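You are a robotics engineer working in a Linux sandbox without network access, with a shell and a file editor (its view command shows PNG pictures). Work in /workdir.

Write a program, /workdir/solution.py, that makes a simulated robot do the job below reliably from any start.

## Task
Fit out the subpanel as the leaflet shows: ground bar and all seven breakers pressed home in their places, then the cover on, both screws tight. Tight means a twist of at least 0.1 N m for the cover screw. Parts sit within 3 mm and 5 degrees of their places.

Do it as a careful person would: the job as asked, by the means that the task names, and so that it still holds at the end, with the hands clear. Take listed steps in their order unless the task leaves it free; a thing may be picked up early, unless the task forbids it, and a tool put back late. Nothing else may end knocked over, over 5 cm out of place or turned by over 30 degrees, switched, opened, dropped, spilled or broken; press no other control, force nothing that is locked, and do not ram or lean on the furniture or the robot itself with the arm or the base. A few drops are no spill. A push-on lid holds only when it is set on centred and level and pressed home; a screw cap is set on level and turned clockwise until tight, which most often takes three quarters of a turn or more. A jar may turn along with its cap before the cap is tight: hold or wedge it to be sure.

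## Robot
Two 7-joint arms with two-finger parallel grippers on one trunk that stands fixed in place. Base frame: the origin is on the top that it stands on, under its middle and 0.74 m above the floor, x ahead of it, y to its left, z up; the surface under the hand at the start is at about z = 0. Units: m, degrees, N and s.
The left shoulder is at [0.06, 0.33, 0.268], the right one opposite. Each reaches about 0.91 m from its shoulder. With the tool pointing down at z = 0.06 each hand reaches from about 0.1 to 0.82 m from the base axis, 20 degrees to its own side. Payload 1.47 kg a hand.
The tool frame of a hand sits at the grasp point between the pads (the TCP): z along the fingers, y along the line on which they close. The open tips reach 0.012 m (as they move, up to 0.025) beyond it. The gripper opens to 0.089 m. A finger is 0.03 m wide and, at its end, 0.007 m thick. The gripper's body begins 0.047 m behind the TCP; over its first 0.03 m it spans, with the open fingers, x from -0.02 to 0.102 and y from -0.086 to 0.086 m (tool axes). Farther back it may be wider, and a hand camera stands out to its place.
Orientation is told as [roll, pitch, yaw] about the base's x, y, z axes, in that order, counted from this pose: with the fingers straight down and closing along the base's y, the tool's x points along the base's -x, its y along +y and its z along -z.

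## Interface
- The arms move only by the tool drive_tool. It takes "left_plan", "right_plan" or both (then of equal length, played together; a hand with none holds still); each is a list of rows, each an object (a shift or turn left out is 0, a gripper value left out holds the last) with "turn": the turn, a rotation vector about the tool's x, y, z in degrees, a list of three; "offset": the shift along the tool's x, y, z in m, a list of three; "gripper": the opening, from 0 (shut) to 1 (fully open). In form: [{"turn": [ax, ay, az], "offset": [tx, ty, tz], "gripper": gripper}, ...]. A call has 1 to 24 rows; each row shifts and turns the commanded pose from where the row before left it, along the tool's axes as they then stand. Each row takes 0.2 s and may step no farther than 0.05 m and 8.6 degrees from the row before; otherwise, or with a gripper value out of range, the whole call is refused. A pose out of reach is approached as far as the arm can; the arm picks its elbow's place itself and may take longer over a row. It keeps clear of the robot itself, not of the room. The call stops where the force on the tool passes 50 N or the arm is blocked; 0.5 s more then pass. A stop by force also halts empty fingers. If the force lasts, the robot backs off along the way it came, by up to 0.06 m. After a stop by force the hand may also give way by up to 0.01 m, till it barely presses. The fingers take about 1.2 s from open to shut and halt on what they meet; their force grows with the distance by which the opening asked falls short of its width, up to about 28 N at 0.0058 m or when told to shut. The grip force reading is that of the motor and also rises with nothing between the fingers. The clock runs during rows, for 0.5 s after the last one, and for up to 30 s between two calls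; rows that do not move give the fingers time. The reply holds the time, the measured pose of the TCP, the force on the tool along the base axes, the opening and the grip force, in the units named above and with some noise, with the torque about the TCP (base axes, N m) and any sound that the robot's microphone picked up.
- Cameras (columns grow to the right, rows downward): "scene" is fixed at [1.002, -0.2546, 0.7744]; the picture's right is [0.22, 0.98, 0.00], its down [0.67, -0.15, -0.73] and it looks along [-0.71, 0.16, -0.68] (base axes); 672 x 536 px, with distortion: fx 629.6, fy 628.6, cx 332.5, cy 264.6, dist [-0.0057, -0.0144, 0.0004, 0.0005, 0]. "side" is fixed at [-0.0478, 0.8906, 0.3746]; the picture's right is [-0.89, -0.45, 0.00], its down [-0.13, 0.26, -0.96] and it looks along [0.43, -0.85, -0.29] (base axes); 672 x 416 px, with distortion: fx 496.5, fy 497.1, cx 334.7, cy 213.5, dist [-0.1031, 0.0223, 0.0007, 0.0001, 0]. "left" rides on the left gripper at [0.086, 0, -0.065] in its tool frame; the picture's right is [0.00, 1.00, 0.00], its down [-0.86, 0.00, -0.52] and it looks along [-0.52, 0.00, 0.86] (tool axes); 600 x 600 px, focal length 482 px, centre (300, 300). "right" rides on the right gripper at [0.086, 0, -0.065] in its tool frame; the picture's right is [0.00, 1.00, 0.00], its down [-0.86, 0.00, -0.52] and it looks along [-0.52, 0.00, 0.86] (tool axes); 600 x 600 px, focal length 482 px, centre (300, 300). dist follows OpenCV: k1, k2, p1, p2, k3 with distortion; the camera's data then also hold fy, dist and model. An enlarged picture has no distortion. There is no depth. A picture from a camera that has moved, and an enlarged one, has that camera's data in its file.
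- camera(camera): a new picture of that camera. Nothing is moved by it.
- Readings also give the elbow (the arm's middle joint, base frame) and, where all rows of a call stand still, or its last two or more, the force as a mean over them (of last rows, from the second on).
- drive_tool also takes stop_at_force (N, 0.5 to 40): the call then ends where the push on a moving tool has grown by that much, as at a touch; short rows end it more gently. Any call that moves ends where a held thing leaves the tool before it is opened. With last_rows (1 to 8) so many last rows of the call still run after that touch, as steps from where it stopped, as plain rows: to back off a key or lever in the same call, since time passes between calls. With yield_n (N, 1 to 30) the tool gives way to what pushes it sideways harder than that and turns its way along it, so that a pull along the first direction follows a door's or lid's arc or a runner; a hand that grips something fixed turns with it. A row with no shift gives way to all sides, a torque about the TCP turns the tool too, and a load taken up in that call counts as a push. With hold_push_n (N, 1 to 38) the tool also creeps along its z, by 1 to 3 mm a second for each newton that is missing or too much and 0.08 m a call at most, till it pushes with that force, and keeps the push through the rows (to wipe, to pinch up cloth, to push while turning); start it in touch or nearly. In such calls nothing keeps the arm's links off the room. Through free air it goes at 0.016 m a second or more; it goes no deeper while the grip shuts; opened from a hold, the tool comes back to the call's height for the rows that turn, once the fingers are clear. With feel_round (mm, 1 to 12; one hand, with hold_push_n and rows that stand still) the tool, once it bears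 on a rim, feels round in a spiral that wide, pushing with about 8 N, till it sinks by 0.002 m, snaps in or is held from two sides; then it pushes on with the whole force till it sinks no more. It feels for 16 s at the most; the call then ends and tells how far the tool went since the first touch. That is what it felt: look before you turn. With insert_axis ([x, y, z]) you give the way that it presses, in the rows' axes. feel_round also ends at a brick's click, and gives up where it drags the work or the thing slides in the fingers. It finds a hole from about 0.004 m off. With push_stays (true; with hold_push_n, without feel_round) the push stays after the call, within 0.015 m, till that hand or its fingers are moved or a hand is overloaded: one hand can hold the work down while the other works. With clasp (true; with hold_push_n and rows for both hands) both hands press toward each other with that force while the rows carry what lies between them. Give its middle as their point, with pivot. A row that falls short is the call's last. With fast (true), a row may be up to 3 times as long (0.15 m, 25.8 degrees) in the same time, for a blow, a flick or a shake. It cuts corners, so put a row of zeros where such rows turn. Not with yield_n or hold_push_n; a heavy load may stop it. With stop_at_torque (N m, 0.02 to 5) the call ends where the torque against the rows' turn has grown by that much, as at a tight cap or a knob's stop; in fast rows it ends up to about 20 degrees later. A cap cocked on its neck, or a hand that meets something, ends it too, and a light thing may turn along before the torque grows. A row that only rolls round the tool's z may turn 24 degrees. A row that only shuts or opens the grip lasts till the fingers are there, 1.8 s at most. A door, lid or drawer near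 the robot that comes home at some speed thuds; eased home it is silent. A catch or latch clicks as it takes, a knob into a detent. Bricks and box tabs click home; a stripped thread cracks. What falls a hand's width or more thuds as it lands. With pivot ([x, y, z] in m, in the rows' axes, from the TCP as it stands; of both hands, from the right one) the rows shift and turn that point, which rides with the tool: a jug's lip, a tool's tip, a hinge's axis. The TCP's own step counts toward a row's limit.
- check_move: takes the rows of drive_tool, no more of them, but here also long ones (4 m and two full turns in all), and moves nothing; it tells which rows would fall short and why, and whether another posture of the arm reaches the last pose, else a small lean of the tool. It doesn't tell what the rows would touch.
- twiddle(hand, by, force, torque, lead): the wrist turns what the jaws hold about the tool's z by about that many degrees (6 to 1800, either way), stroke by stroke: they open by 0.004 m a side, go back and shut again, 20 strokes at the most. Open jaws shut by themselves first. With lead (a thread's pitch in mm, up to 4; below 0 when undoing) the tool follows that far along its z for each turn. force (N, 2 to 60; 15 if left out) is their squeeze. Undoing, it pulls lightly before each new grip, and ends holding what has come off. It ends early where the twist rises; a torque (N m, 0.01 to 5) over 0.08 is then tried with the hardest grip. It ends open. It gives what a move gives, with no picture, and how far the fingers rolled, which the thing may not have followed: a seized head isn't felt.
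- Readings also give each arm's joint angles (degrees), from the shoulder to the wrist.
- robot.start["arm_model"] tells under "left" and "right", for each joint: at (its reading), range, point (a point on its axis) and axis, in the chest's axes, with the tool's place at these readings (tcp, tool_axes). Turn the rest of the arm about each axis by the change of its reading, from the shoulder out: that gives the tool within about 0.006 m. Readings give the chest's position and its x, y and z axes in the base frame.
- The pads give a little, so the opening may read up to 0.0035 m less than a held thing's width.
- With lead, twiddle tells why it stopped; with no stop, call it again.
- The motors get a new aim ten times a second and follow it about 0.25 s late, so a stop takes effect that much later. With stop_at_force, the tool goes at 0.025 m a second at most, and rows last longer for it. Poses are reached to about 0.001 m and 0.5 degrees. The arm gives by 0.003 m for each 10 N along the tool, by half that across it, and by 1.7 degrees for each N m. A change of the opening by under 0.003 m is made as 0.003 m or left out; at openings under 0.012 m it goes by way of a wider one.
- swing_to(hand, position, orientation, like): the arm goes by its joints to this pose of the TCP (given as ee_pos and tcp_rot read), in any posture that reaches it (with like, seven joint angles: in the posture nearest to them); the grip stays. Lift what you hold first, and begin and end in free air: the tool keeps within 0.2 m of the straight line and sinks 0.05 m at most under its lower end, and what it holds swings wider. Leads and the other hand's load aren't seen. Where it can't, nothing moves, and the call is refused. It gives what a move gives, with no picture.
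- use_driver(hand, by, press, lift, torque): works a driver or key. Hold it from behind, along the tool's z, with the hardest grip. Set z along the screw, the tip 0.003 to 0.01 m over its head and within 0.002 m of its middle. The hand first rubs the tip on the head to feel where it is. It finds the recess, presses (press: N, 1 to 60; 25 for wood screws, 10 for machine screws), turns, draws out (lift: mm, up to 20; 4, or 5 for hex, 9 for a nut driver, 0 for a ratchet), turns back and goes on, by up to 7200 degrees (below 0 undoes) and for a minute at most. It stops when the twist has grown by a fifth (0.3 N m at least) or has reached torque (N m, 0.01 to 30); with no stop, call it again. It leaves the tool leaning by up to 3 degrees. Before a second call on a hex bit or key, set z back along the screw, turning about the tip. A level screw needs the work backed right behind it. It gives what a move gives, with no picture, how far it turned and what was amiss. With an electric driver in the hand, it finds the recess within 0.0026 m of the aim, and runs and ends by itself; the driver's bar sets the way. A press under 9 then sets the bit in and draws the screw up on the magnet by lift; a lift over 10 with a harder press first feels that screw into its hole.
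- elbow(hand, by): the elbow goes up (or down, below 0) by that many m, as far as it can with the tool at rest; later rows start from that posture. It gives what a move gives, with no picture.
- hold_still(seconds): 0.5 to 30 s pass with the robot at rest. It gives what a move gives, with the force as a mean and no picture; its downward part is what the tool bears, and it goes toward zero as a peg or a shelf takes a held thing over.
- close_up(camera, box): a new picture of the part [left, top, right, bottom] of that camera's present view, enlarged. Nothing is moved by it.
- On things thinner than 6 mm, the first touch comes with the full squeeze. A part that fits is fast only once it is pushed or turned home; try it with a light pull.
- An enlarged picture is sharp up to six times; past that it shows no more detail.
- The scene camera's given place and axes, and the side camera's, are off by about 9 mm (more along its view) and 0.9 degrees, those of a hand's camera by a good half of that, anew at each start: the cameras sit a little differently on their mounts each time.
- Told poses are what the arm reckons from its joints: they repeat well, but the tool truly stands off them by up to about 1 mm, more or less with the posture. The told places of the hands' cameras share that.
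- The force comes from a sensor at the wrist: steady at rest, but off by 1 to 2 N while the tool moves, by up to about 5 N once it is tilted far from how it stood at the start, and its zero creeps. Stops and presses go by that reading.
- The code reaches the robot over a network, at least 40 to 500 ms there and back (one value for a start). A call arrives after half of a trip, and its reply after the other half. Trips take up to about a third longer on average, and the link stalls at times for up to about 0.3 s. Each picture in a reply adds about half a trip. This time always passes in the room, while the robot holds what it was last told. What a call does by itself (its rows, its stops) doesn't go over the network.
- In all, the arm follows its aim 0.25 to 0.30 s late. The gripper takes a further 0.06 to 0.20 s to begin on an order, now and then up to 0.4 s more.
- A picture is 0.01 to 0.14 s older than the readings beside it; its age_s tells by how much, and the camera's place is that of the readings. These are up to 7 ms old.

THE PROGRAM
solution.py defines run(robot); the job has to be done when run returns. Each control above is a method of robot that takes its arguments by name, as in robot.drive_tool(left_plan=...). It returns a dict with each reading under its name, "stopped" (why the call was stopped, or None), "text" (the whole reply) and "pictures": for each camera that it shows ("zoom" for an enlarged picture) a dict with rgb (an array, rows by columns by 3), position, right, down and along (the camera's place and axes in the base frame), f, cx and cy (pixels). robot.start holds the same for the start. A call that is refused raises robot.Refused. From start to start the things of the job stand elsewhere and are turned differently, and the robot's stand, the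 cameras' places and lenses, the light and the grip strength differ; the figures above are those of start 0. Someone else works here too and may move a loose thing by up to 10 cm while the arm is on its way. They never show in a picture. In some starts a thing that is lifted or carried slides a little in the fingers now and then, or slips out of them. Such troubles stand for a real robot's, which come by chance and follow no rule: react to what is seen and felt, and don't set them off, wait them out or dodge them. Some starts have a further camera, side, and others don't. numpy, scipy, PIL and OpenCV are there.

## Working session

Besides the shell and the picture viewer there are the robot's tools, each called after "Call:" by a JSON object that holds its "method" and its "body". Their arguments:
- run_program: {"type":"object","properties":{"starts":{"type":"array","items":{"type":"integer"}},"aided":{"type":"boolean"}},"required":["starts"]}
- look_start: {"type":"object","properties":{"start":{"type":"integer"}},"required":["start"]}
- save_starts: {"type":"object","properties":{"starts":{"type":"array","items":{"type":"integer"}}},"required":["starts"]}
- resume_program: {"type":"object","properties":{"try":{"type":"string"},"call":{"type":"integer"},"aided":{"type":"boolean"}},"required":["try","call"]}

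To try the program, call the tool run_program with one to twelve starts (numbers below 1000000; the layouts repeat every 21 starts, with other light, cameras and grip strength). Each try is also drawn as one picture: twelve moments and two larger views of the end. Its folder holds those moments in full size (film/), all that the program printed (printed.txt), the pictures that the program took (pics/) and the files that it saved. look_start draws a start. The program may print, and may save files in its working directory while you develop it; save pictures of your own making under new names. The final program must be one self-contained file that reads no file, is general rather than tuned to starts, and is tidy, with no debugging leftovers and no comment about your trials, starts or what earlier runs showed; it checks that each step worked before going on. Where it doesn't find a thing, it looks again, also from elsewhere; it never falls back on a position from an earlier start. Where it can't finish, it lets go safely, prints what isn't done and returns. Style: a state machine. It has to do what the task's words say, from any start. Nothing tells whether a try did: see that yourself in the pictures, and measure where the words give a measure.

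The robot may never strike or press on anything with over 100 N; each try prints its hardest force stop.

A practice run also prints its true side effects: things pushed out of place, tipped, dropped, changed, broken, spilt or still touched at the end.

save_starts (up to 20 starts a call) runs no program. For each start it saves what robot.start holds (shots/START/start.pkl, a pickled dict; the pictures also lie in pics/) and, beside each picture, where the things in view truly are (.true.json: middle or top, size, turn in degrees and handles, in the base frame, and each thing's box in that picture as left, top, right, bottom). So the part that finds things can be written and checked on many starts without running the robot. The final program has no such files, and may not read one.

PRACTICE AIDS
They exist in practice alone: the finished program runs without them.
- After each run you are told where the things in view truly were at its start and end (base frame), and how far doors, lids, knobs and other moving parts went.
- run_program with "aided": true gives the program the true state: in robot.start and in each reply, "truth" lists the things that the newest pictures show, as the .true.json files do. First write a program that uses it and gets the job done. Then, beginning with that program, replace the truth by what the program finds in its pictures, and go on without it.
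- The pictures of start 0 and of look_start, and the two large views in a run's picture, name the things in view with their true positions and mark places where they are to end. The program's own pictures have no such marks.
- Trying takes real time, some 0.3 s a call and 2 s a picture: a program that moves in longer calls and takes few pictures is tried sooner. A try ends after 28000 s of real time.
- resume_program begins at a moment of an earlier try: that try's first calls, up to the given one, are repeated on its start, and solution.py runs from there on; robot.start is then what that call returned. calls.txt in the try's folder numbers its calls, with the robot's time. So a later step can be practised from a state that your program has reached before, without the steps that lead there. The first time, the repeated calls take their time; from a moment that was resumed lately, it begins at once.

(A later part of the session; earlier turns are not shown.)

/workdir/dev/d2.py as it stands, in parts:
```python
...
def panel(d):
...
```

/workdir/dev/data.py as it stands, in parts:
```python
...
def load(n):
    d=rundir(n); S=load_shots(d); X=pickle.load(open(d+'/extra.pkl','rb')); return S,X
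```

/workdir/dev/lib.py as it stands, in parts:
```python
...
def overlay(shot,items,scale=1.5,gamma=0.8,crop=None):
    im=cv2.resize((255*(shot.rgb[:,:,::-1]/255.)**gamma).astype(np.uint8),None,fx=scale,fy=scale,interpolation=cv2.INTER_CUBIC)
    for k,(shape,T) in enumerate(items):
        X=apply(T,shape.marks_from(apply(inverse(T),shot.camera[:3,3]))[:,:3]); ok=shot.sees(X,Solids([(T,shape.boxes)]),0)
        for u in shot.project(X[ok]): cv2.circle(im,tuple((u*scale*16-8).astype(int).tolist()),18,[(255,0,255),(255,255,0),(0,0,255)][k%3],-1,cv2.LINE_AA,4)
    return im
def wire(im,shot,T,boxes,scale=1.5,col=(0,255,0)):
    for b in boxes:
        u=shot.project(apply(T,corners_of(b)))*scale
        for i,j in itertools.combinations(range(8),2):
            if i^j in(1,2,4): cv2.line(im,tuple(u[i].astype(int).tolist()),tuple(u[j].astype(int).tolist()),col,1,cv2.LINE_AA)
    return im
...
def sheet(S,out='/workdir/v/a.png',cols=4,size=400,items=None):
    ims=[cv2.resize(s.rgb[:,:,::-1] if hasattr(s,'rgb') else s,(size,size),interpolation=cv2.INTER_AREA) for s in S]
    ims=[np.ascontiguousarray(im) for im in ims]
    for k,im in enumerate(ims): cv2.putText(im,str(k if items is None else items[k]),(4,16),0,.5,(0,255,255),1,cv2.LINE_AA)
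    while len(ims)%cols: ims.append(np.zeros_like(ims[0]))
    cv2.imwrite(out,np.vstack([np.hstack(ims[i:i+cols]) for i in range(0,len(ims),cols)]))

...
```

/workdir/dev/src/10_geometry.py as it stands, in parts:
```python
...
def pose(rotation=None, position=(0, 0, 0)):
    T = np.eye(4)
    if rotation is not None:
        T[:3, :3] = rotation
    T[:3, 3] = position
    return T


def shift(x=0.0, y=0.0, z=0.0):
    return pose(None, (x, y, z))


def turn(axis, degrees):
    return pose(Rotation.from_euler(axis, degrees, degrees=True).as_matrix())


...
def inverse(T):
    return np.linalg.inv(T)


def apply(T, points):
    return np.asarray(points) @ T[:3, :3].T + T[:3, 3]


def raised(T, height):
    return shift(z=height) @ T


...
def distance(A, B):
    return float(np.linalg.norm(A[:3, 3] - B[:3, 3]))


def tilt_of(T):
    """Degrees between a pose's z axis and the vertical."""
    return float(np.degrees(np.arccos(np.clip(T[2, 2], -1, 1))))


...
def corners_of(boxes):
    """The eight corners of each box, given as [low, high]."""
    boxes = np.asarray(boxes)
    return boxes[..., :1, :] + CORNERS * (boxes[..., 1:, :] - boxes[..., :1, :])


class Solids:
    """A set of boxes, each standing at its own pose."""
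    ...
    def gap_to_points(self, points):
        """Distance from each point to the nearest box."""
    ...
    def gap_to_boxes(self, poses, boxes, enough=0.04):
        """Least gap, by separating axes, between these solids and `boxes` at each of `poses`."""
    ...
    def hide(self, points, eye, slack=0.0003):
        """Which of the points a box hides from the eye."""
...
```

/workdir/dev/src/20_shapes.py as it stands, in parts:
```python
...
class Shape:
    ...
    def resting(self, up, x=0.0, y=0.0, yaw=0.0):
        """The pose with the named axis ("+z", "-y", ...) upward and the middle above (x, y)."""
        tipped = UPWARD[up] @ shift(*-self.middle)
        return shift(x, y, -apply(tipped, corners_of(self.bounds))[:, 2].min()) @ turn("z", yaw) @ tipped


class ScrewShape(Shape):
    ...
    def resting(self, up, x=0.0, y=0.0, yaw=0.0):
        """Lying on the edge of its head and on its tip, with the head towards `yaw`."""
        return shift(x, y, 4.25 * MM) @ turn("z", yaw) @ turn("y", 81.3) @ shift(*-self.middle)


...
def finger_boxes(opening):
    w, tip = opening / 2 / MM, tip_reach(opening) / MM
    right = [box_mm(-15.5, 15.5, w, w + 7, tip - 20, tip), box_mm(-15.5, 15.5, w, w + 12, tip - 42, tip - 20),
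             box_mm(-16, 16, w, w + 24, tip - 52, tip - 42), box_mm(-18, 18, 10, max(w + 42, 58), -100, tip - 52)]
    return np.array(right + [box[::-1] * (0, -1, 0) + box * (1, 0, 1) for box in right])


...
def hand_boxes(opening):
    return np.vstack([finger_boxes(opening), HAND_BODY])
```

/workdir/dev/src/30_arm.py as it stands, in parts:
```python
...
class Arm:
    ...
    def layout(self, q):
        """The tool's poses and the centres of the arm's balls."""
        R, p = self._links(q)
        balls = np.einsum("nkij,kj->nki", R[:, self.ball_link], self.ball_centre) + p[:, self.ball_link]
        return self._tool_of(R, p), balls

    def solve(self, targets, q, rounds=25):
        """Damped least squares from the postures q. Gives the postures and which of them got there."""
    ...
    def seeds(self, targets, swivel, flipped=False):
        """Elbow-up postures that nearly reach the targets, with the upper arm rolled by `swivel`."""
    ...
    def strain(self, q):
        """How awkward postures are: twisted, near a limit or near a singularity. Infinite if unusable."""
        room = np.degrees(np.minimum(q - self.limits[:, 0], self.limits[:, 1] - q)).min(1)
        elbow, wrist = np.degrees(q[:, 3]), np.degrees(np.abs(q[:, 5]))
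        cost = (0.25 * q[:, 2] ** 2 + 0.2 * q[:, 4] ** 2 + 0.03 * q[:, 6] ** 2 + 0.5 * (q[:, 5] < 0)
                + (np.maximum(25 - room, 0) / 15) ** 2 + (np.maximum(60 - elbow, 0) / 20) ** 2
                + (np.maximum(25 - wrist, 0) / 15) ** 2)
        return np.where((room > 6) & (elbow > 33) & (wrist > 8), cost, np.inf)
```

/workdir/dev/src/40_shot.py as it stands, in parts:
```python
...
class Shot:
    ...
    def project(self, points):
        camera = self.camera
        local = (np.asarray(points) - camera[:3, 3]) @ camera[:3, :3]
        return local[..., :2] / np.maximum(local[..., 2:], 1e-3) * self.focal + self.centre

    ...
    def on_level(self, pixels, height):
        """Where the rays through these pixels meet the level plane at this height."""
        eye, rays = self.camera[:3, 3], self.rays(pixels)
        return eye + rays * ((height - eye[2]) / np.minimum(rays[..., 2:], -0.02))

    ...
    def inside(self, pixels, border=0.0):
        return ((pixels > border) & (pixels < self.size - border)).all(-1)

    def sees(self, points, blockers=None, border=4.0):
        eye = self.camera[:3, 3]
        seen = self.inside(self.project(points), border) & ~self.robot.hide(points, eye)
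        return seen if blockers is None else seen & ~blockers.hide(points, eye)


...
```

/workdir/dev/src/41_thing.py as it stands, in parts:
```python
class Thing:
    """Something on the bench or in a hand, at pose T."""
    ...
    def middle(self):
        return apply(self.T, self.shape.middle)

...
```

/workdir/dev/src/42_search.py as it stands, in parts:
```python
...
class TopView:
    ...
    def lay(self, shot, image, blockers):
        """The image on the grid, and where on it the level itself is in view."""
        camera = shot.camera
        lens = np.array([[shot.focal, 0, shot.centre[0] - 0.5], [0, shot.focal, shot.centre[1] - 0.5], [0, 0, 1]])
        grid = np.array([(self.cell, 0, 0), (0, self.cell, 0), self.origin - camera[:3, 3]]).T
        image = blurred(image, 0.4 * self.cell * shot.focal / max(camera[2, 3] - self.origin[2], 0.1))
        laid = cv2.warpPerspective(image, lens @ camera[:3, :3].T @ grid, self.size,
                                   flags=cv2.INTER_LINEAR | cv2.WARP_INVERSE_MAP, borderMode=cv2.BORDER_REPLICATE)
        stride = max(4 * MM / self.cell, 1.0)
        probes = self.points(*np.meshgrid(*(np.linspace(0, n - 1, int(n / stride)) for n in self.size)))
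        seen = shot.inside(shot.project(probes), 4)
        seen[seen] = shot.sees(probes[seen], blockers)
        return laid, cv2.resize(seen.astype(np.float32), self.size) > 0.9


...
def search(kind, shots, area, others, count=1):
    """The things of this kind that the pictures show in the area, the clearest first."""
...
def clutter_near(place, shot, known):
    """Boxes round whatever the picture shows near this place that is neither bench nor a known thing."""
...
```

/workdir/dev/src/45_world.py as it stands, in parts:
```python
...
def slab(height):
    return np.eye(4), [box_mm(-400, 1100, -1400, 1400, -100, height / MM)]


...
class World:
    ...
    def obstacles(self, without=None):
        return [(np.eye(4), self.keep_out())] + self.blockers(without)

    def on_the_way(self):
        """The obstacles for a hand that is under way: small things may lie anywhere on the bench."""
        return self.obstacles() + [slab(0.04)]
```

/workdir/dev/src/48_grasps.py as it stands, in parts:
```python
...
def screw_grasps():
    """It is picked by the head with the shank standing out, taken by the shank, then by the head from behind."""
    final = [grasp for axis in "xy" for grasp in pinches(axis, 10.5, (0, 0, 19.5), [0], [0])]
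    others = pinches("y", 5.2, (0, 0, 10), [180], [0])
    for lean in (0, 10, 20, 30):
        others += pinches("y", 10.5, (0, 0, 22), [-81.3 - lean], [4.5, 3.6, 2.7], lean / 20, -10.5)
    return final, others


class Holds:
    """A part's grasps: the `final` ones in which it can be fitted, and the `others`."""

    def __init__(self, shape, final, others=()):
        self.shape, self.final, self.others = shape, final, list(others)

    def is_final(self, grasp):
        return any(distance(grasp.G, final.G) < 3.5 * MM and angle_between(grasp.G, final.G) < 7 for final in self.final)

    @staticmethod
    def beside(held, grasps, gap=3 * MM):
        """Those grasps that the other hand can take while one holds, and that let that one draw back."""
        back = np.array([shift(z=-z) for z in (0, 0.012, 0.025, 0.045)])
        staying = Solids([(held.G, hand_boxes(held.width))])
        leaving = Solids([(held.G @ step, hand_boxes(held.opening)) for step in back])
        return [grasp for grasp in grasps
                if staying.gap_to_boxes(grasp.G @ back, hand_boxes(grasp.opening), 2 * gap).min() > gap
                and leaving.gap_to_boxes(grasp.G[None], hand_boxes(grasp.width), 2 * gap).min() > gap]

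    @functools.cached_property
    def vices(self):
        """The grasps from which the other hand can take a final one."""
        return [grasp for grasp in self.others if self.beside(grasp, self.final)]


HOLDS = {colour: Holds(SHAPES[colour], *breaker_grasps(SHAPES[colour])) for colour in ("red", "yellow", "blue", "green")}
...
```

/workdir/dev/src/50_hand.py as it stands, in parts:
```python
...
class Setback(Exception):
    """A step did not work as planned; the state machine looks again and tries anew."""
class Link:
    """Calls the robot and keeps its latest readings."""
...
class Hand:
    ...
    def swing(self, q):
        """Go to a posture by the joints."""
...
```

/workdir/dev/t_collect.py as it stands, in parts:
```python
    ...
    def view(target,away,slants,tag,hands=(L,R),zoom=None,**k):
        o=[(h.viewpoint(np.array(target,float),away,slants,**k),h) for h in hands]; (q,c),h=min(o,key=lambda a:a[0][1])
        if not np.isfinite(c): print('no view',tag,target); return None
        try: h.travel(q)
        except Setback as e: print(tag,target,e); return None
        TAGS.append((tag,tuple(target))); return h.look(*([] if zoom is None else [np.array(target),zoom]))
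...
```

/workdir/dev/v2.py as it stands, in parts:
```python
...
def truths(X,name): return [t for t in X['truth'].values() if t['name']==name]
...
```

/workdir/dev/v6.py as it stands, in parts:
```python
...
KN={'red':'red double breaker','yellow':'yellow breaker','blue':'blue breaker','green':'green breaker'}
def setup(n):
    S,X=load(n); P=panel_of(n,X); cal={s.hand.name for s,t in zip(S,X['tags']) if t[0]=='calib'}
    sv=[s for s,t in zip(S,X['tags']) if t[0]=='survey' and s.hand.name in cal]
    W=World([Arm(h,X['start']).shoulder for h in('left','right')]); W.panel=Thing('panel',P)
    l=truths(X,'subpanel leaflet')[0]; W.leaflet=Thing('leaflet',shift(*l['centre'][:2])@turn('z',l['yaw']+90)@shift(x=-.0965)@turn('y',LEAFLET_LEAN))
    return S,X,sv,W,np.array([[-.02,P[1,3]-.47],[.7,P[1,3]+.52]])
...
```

```bash
cd /workdir && python - <<'E'
p='dev/src/48_grasps.py'; s=open(p).read()
s=s.replace('''        self.shape, self.final, self.others = shape, final, list(others)
''','''        own = Solids([(np.eye(4), shape.boxes)])
        self.final = final
        self.others = [grasp for grasp in others
                       if own.gap_to_boxes(grasp.G @ DRAWN_BACK, hand_boxes(grasp.width + 2 * MM)).min() > 0]
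''')
s=s.replace('''        back = np.array([shift(z=-z) for z in (0, 0.012, 0.025, 0.045)])
''','').replace("for step in back]","for back in DRAWN_BACK]").replace("held.G @ step","held.G @ back").replace("grasp.G @ back, hand","grasp.G @ DRAWN_BACK, hand")
s=s.replace('''class Holds:''','''DRAWN_BACK = np.array([shift(z=-z) for z in (0, 0.012, 0.025, 0.045)])


class Holds:''')
s=s.replace("for lean in (0, 10, 20, 30):","for lean in (0, 10, 20, 30):")
open(p,'w').write(s)
p='dev/src/42_search.py'; s=open(p).read()
s=s.replace('''        seen = shot.inside(shot.project(probes), 4)
        seen[seen] = shot.sees(probes[seen], blockers)
''','''        pixels = shot.project(probes)
        seen = shot.inside(pixels, 4)
        seen[seen] = shot.sees(shot.on_level(pixels[seen], 0.5 * MM), blockers)
''').replace("and where on it the level itself is in view.","and where on it no blocker is in front or behind.")
open(p,'w').write(s)
p='dev/src/30_arm.py'; s=open(p).read()
s=s.replace('''        elbow, wrist = np.degrees(q[:, 3]), np.degrees(np.abs(q[:, 5]))
''','''        back, elbow, wrist = np.degrees([-q[:, 1], q[:, 3], np.abs(q[:, 5])])
''').replace('''+ (np.maximum(25 - wrist, 0) / 15) ** 2)''','''+ (np.maximum(25 - wrist, 0) / 15) ** 2 + (np.maximum(back - 50, 0) / 10) ** 2)''')
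open(p,'w').write(s)
E
cat > dev/src/55_mover.py <<'E'
# ------------------------------------------------------------------------------------------------
# Free postures, and ways between them
# ------------------------------------------------------------------------------------------------

MARGIN = 0.03       # the gap kept from everything on the way


class Mover(Hand):
    """A hand that plans its own way past what stands on the bench and past its partner."""

    def __init__(self, link, name):
        super().__init__(link, name)
        self.world = self.partner = None
        self.load = self.grasp = None
        self.dice = np.random.default_rng(0)

    def links(self, q):
        centres, radius = self.arm.layout(q[None])[1][0], self.arm.ball_radius
        return np.eye(4), np.stack([centres - 0.9 * radius[:, None], centres + 0.9 * radius[:, None]], 1)

    def body(self, q=None):
        tool = self.tool if q is None else self.arm.layout(q[None])[0][0]
        held = [(tool @ inverse(self.grasp.G), self.load.shape.boxes)] if self.load else []
        return [self.links(self.q if q is None else q), (tool, hand_boxes(self.opening)), *held]

    def in_view(self):
        return [self.links(self.q), *self.partner.body()[:2]]

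    def arm_gap(self, q, room):
        """For each posture, how near the arm's links come to the room or to its own hand."""
        T, balls = self.arm.layout(q)
        radius = self.arm.ball_radius
        upper = np.einsum("nki,nij->nkj", balls[:, :6] - T[:, None, :3, 3], T[:, :3, :3])
        own = Solids([(np.eye(4), hand_boxes(OPEN)[:-1])]).gap_to_points(upper) - radius[:6] + 0.02
        return np.hstack([room.gap_to_points(balls[:, 3:]) - radius[3:], own]).min(1)

    def hand_gap(self, T, room, opening=None):
        """For each pose of the tool, how near the hand and its load come to the room."""
        gaps = [room.gap_to_boxes(T, hand_boxes(self.opening if opening is None else opening))]
        if self.load:
            gaps.append(room.gap_to_boxes(T @ inverse(self.grasp.G), self.load.shape.boxes))
        return np.hstack(gaps).min(1)

    def clearance(self, q, room):
        return np.minimum(self.arm_gap(q, room), self.hand_gap(self.arm.layout(q)[0], room))

    def postures(self, targets, room, then=None):
        """For each target the easiest posture with the arm clear, and its cost (infinite if there is none).

        With `then`, the arm also has to get from there to these poses.
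        """
        swivels = (0, 0.7, -0.7, 1.4, -1.4)
        q = np.vstack([self.arm.seeds(np.asarray(targets), swivel) for swivel in swivels])
        cost, first = np.zeros(len(q)), None
        for goals in (targets,) if then is None else (targets, then):
            q, reached = self.arm.solve(np.tile(goals, (len(swivels), 1, 1)), q)
            gaps = self.arm_gap(q, room)
            strain = self.arm.strain(q) + 30 * np.maximum(MARGIN - gaps, 0)
            cost = np.maximum(cost, np.where(reached & (gaps > 0.008), strain, np.inf))
            first = q if first is None else first
        cost = (cost + 0.08 * np.linalg.norm(first - self.q, axis=1)).reshape(len(swivels), -1)
        best = cost.argmin(0), np.arange(len(targets))
        return first.reshape(len(swivels), -1, 7)[best], cost[best]

    def route(self, goal, room):
        """Postures to swing through: the shortest chain of free legs among some likely stops."""
        ends = np.array([self.q, goal])
        tools = self.arm.layout(ends)[0]
        end_gaps = self.clearance(ends, room)

        def free(a, b):
            q = np.linspace(a, b, int(np.abs(a - b).max() / 0.05) + 3)
            away = np.linalg.norm(self.arm.layout(q)[0][:, None, :3, 3] - tools[:, :3, 3], axis=2)
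            needed = np.minimum(end_gaps - 0.3 * np.abs(end_gaps) - 0.002 + 0.2 * away, MARGIN).min(1)
            return (self.clearance(q, room) >= needed).all()

        if free(*ends):
            return [goal]
        drawn_back = [move for T in tools for back in (0.06, 0.15) for move in (T @ shift(z=-back), raised(T, back))]
        stops = self.arm.solve(np.array(drawn_back), np.repeat(ends, 4, axis=0))[0]
        blends = ends[0] + self.dice.random((80, 1)) * (ends[1] - ends[0]) + self.dice.normal(0, 0.35, (80, 7))
        stops = np.vstack([stops, np.clip(blends - (0, 0.4, 0, 0, 0, 0, 0), *(self.arm.limits.T * 0.95))])
        usable = self.arm.strain(stops) < max(self.arm.strain(ends).max() + 1, 5)
        nodes = np.vstack([ends, stops[usable & (self.clearance(stops, room) > min(end_gaps.min(), MARGIN))]])
        length = np.linalg.norm(nodes[:, None] - nodes, axis=2) + 0.5
        checked = set()
        while len(checked) < 250:
            before = dijkstra(length, indices=0, return_predecessors=True)[1]
            if before[1] < 0:
                break
            chain = [1]
            while chain[0] != 0:
                chain.insert(0, before[chain[0]])
            for leg in zip(chain, chain[1:]):
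                if leg not in checked:
                    checked.add(leg)
                    if not free(*nodes[list(leg)]):
                        length[leg] = 0
                        break
            else:
                return list(nodes[chain[1:]])
        return None

    def swing_along(self, goal):
        """One leg, cut into pieces that swing_to takes as straight enough."""
        path = np.linspace(self.q, goal, 13)
        points = self.arm.layout(path)[0][:, :3, 3]
        bow = np.linalg.norm(points - np.linspace(points[0], points[-1], 13), axis=1).max()
        if bow > 0.15 or min(points[0, 2], points[-1, 2]) - points[:, 2].min() > 0.035:
            self.swing_along(path[6])
            self.swing_along(goal)
        else:
            self.swing(goal)

    def travel(self, goal, meeting=False):
        """Go to a posture. Unless the hands are to meet, the partner makes way if it has to."""
        partner = self.partner.body()
        crowded = not meeting and self.clearance(goal[None], Solids(partner))[0] < MARGIN
        chain = None if crowded else self.route(goal, Solids(self.world.on_the_way() + partner))
        if chain is None and not meeting:
            self.partner.park()
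            chain = self.route(goal, Solids(self.world.on_the_way() + self.partner.body()))
        if chain is None:
            raise Setback(f"the {self.name} arm finds no free way")
        for stop in chain:
            self.swing_along(stop)

    def park(self):
        side = np.sign(self.arm.shoulder[1])
        place = shift(0.3, side * 0.55, 0.36) @ turn("z", 180 + side * 40) @ DOWN
        if distance(self.tool, place) > 0.02:
            self.travel(self.postures([place], Solids())[0][0], meeting=True)

    def viewpoint(self, target, away, slants=(0, 15, -15, 31, 45), yaws=range(0, 360, 30), wanted=None):
        """The cost of the best posture from which the camera looks at the target, and that posture.

        A slant is the camera's angle from the vertical; the first one listed is preferred. The
        more of the `wanted` points are in view, the better.
        """
        choices = list(itertools.product(yaws, slants))
        cameras = np.array([shift(*target) @ turn("z", yaw) @ turn("y", CAMERA_LEAN - slant) @ DOWN
                            @ pose(CAMERA_MOUNT[:3, :3]) @ shift(z=-away) for yaw, slant in choices])
        tools, room = cameras @ inverse(CAMERA_MOUNT), Solids(self.world.on_the_way())
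        q, cost = self.postures(tools, room)
        cost[self.hand_gap(tools, room, OPEN) < MARGIN / 2] = np.inf
        wanted = target + 0.03 * (CORNERS[::2] - (0.5, 0.5, 0)) if wanted is None else wanted
        for k in np.flatnonzero(np.isfinite(cost)):
            local = apply(inverse(cameras[k]), wanted)
            blockers = Solids(self.world.blockers() + [self.links(q[k]), (tools[k], finger_boxes(OPEN)[[0, 1, 4, 5]])])
            seen = (np.abs(local[:, :2]).max(1) < 0.58 * local[:, 2]) & ~blockers.hide(wanted, cameras[k, :3, 3])
            cost[k] += 6 * (1 - seen.mean()) + ((choices[k][1] - slants[0]) / 22) ** 2
        return cost.min(), q[cost.argmin()]


E
cat > dev/src/58_plans.py <<'E'
# ------------------------------------------------------------------------------------------------
# Choosing how to pick a thing up, and where the hands meet to pass it on
# ------------------------------------------------------------------------------------------------

HOVER = 0.06        # how far from a grasp the hand stops for its last look


class Plan(NamedTuple):
    cost: float
    hand: Mover
    grasp: Grasp
    posture: np.ndarray


def cheapest(plans, what):
    best = min(plans, key=lambda plan: plan.cost, default=None)
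    if best is None or not np.isfinite(best.cost):
        raise Setback(f"there is no way to {what}")
    return best


def ways_to_pick(hand, thing, clutter, fitters):
    """Plans for the grasps that the hand can lower onto the thing. `fitters` can reach its seat."""
    holds = HOLDS[thing.kind]
    room, litter = Solids(hand.world.obstacles(without=thing)), Solids([(np.eye(4), clutter)])
    options = []
    for grasp in holds.final + holds.others:
        T = thing.T @ grasp.G
        lean = tilt_of(T @ DOWN)
        if lean > 47 or apply(T, corners_of(finger_boxes(grasp.width)))[..., 2].min() < 0.6 * MM:
            continue
        if holds.is_final(grasp) and hand in fitters:
            handovers = 0
        elif hand.partner in fitters and holds.beside(grasp, holds.final):
            handovers = 1
        else:
            handovers = 2 if any(holds.beside(grasp, [vice]) for vice in holds.vices) else 6
        for narrow in (0.0, 0.006):
            tried = grasp._replace(play=grasp.play - narrow)
            boxes = hand_boxes(tried.opening)
            gap = room.gap_to_boxes(np.array([T, raised(T, HOVER / 2), raised(T, HOVER)]), boxes).min()
            if gap > 1.5 * MM:
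                tight = 250 * (narrow + max(0.008 - gap, 0)) + 5 * (litter.gap_to_boxes(T[None], boxes).min() < 1.5 * MM)
                options.append((grasp.cost + lean / 20 + handovers + tight, tried))
    if not options:
        return []
    targets = np.array([thing.T @ grasp.G for _, grasp in options])
    postures, strains = hand.postures(raised(targets, HOVER), Solids(hand.world.obstacles() + [slab(0)]), targets)
    return [Plan(cost + strain, hand, grasp, q) for (cost, grasp), strain, q in zip(options, strains, postures)]


def plan_meeting(giver, taker, grasps):
    """The giver's posture and the taker's plan for passing the load on with one of these grasps."""
    world, dice, count = giver.world, giver.dice, 30000
    room = Solids(world.on_the_way())
    choice = dice.integers(len(grasps), size=count)
    places = np.tile(np.eye(4), (count, 1, 1))
    places[:, :3, :3] = Rotation.random(count, dice).as_matrix()
    places[:, :3, 3] = dice.uniform((0.2, -0.3, 0.12), (0.45, 0.3, 0.3), (count, 3))
    gives, takes = places @ giver.grasp.G, places @ np.array([grasp.G for grasp in grasps])[choice]

    # Should the load slip, it had better fall a short way, and onto the bench beside the panel.
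    aside = np.abs(apply(inverse(world.panel.T), places[:, :3, 3])[:, 1])
    cost = np.array([grasp.cost for grasp in grasps])[choice] + 5 * places[:, 2, 3] + 2 * ((aside < 0.19) | (aside > 0.42))
    rough = cost.copy()
    for hand, T in ((giver, gives), (taker, takes)):
        wrist = T[:, :3, 3] - 0.25 * T[:, :3, 2]
        rough += 8 * np.linalg.norm(wrist - (0.33, 0.75 * hand.arm.shoulder[1], 0.36), axis=1)
    keep = np.argsort(rough)[:1000]
    keep = keep[(giver.hand_gap(gives[keep], room) > MARGIN / 2) & (taker.hand_gap(takes[keep], room, OPEN) > MARGIN / 2)][:120]
    gives, takes, back = gives[keep], takes[keep], shift(z=-HOVER)
    giving, giver_strain = giver.postures(gives, room, gives @ back)
    taking, taker_strain = taker.postures(takes @ back, room, takes)
    cost = cost[keep] + giver_strain + taker_strain
    for k in np.argsort(cost)[:np.isfinite(cost).sum()]:
        closed_in = taker.arm.solve(takes[k:k + 1], taking[k:k + 1])[0]
        if min(taker.arm_gap(closed_in, Solids(giver.body(giving[k])))[0],
               giver.arm_gap(giving[k:k + 1], Solids(taker.body(closed_in[0])))[0]) > MARGIN / 2:
            return giving[k], Plan(cost[k], taker, grasps[choice[keep[k]]], taking[k])
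    raise Setback("the hands find no place to meet")


E
cat > dev/fake.py <<'E'
from v6 import *
class FakeRobot:
    class Refused(Exception): pass
    def __init__(s,start): s.start=start
def rig(n):
    S,X,sv,W,area=setup(n); link=Link(FakeRobot(X['start'])); L=Mover(link,'left'); R=Mover(link,'right'); L.world=R.world=W; L.partner=R; R.partner=L
    hands=[h for h in(L,R) if np.linalg.norm(W.panel.middle[:2]-h.arm.shoulder[:2])<.66]
    first={}
    for t in X['truth'].values():
        if t['name']=='steel cover': W.loose.append(Thing('cover',SHAPES['cover'].resting('+z',*t['centre'][:2],t['yaw']+90)))
        if t['name']=='screw block': W.loose.append(Thing('block',SHAPES['block'].resting('+z',*t['centre'][:2],90)))
    close={}
    for s,(tag,tg) in zip(S,X['tags']):
        k={v:k for k,v in KN.items()}.get(tag) or {'ground bar':'bar','cover screw':'screw'}.get(tag)
        if k:
            f=search(k,[s],np.array(tg[:2])+[[-.04],[.04]],W.blockers())
            if f: W.loose+=f; close[f[0]]=s
            else: print(n,'not found',tag,tg)
    for t in truths(X,'cover screw'):
        if not any(th.kind=='screw' and np.linalg.norm(th.middle-t['centre'])<.01 for th in W.loose):
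            W.loose+=search('screw',sv,np.array(t['centre'][:2])+[[-.02],[.02]],W.blockers())
    return S,X,W,L,R,hands,close
E
cat > dev/g2.py <<'E'
from fake import *
ORDER=['bar','red','yellow','yellow','blue','green','yellow','blue','cover','screw','screw']
ims=[];lab=[]
for n in map(int,sys.argv[1:]) if sys.argv[1:] else range(21):
    S,X,W,L,R,hands,close=rig(n); line=f'{n:2d}'; t0=time.process_time()
    cl={th:clutter_near(th.middle,s,W.blockers()) for th,s in close.items()}
    for k in ORDER:
        res=[]
        for th in [t for t in W.loose if t.kind==k]:
            ps=[p for h in hands for p in ways_to_pick(h,th,cl.get(th,[]),hands)]; p=min(ps,key=lambda p:p.cost,default=None)
            res.append((p.cost if p else np.inf,th,p))
        if not res: line+=f' {k[:3]}:NONE'; continue
        c,th,p=min(res,key=lambda r:r[0])
        line+=f" {k[:2]}:{c:.1f}"+(f"{p.hand.name[0]}{p.grasp.width*1000:.0f}" if p else '')+(f"({th.middle[0]:.2f},{th.middle[1]:.2f} q2={np.degrees(p.posture[1]) if p else 0:.0f})" if c>5 else '')
        if c>5 and th in close:
            im=overlay(close[th],[(th.shape,th.T)],1); wire(im,close[th],np.eye(4),cl[th],1,(0,0,255))
            if p: wire(im,close[th],th.T@p.grasp.G,finger_boxes(p.grasp.opening)[[0,4]],1)
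            ims.append(im); lab.append(f'{n} {k} {c:.1f}')
        W.loose.remove(th)
    print(line,round(time.process_time()-t0,1),flush=True)
if ims: sheet(ims[:15],cols=5,size=380,items=lab)
E
cd dev && python g2.py
```

```text
 0 ba:2.3r16 re:1.8r74 ye:0.5r40 ye:1.2r74 bl:1.4l74 gr:1.2r74 ye:2.7r74 bl:3.1r74 co:0.2r14 sc:inf(0.48,0.04 q2=0) sc:inf(0.26,0.11 q2=0) 25.7
 1 ba:0.2l12 re:1.2l74 ye:1.2l74 ye:1.2l74 bl:1.2l74 gr:4.3l60 ye:1.3l74 bl:1.4l74 co:0.3r14 sc:4.2l10 sc:10.7l10(0.30,0.06 q2=2) 26.3
 2 ba:2.1l16 re:2.1l74 ye:2.2l74 ye:2.2l74 bl:2.1l74 gr:2.7l74 ye:2.2l74 bl:4.6l74 co:0.2l14 sc:2.2l10 sc:inf(0.14,0.44 q2=0) 19.2
 3 ba:2.2l16 re:3.3r74 ye:1.2r74 ye:1.2r74 bl:1.9l74 gr:1.2r74 ye:2.6r74 bl:5.3r74(0.12,0.01 q2=13) co:1.6r14 sc:2.2r10 sc:inf(0.02,0.08 q2=0) 26.8
 4 ba:2.2l16 re:2.1l74 ye:2.1l74 ye:2.2l74 bl:0.1l40 gr:6.4l45(0.48,0.48 q2=15) ye:2.2l74 bl:2.2l74 co:0.3l14 sc:2.2l10 sc:2.2l10 19.2
 5 ba:4.1l16 re:2.1l74 ye:0.1l40 ye:2.1l74 bl:2.1l74 gr:2.2l74 ye:2.2l74 bl:4.1l74 co:0.7l14 sc:2.1l10 sc:inf(0.28,0.28 q2=0) 18.8
 6 ba:2.2l16 re:2.2l74 ye:2.1l74 ye:3.8l74 bl:2.1l74 gr:2.1l74 ye:4.2l45 bl:2.2l74 co:0.3l14 sc:2.2l10 sc:2.2l10 20.2
 7 ba:2.4l16 re:1.2r74 ye:1.2r74 ye:1.3l74 bl:1.2r74 gr:4.2l45 ye:2.7r74 bl:4.8r45 co:0.3l14 sc:2.5l10 sc:inf(0.12,0.02 q2=0) 28.6
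 8 ba:inf(0.45,0.43 q2=0) re:2.2l74 ye:2.1l74 ye:2.1l74 bl:2.1l74 gr:4.5l74 ye:2.3l74 bl:2.1l74 co:0.2l14 sc:2.3l10 sc:6.0l10(0.40,0.52 q2=1) 20.3
 9 ba:2.2l16 re:2.1l74 ye:2.2l74 ye:2.2l74 bl:2.1l74 gr:2.2l74 ye:3.1l74 bl:4.7l74 co:0.3l14 sc:inf(0.14,0.21 q2=0) sc:inf(0.45,0.45 q2=0) 19.5
10 ba:2.4r16 re:1.3l74 ye:2.4r74 ye:2.8r74 bl:1.2l74 gr:3.9r74 ye:3.6r74 bl:1.3l74 co:0.3r14 sc:2.2r10 sc:2.3l10 26.2
11 ba:2.8l16 re:1.3l74 ye:1.2l74 ye:1.4r74 bl:1.2r74 gr:5.0r60 ye:1.7r74 bl:3.3l60 co:infl14(0.28,-0.37 q2=82) sc:2.3r10 sc:3.1l10 28.8
12 ba:0.8l12 re:1.3r74 ye:1.2l74 ye:1.8r74 bl:1.2r74 gr:1.3r74 ye:3.8r74 bl:3.0l74 co:infl14(0.27,-0.35 q2=79) sc:3.6r10 sc:inf(0.35,0.13 q2=0) 28.8
13 ba:2.8l16 re:1.2l74 ye:2.1r74 ye:3.5r74 bl:1.3r74 gr:1.3r74 ye:4.3l74 bl:1.3l74 co:0.3l14 sc:inf(0.10,0.04 q2=0) sc:inf(0.24,0.07 q2=0) 25.4
14 ba:2.9r16 re:1.2l74 ye:1.6r74 ye:3.4l60 bl:1.2r74 gr:1.3l74 ye:3.4l60 bl:4.1r74 co:0.2r14 sc:2.2r10 sc:2.2r10 26.7
15 ba:2.1l16 re:5.8l45(0.64,0.80 q2=66) ye:2.1l74 ye:2.2l74 bl:2.2l74 gr:2.2l74 ye:2.2l74 bl:5.8l45(0.11,0.46 q2=-18) co:1.3l14 sc:2.2l10 sc:inf(0.44,0.49 q2=0) 20.1
16 ba:2.2l16 re:3.7l74 ye:1.2l74 ye:1.3l74 bl:1.1l74 gr:1.6l74 ye:2.1l74 bl:3.3l74 co:0.2l14 sc:inf(0.41,0.33 q2=0) sc:inf(0.14,0.24 q2=0) 30.0
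17 ba:2.2l16 re:2.1l74 ye:2.1l74 ye:2.1l74 bl:2.1l74 gr:2.1l74 ye:2.2l74 bl:2.3l74 co:0.2l14 sc:2.7l10 sc:inf(0.24,0.61 q2=0) 20.6
18 ba:6.4l16(0.32,0.61 q2=17) re:2.2l74 ye:2.1l74 ye:2.2l74 bl:2.1l74 gr:2.2l74 ye:2.2l74 bl:3.1l74 co:1.5l14 sc:2.1l10 sc:4.1l10 21.1
19 ba:2.2l16 re:1.2l74 ye:1.2l74 ye:2.2r74 bl:1.2l74 gr:4.7l74 ye:3.2l74 bl:1.3l74 co:0.2l14 sc:2.2l10 sc:4.1l10 30.9
20 ba:2.2l16 re:1.3l74 ye:1.2l74 ye:1.2l74 bl:1.8l74 gr:1.2l74 ye:1.3l74 bl:2.4l74 co:0.3l14 sc:3.8l10 sc:4.6l10 31.0
```

```bash
cd /workdir; wc -l dev/src/*.py; ls dev
```

```text
  146 dev/src/10_geometry.py
  217 dev/src/20_shapes.py
  114 dev/src/30_arm.py
  195 dev/src/40_shot.py
   24 dev/src/41_thing.py
  211 dev/src/42_search.py
   50 dev/src/45_world.py
  100 dev/src/48_grasps.py
  115 dev/src/50_hand.py
  154 dev/src/55_mover.py
   82 dev/src/58_plans.py
 1408 total
__pycache__
ba.py
base.py
d1.py
d2.py
d3.py
data.py
dims.py
fake.py
g1.py
g2.py
lib.py
mont.py
show.py
src
state3.pkl
t_bar_cover.py
t_collect.py
t_screw_hand.py
tp.pkl
tri.py
v1.py
v10.py
v11.py
v2.py
v3.py
v4.py
v5.py
v6.py
v7.py
v8.py
v9.py
```

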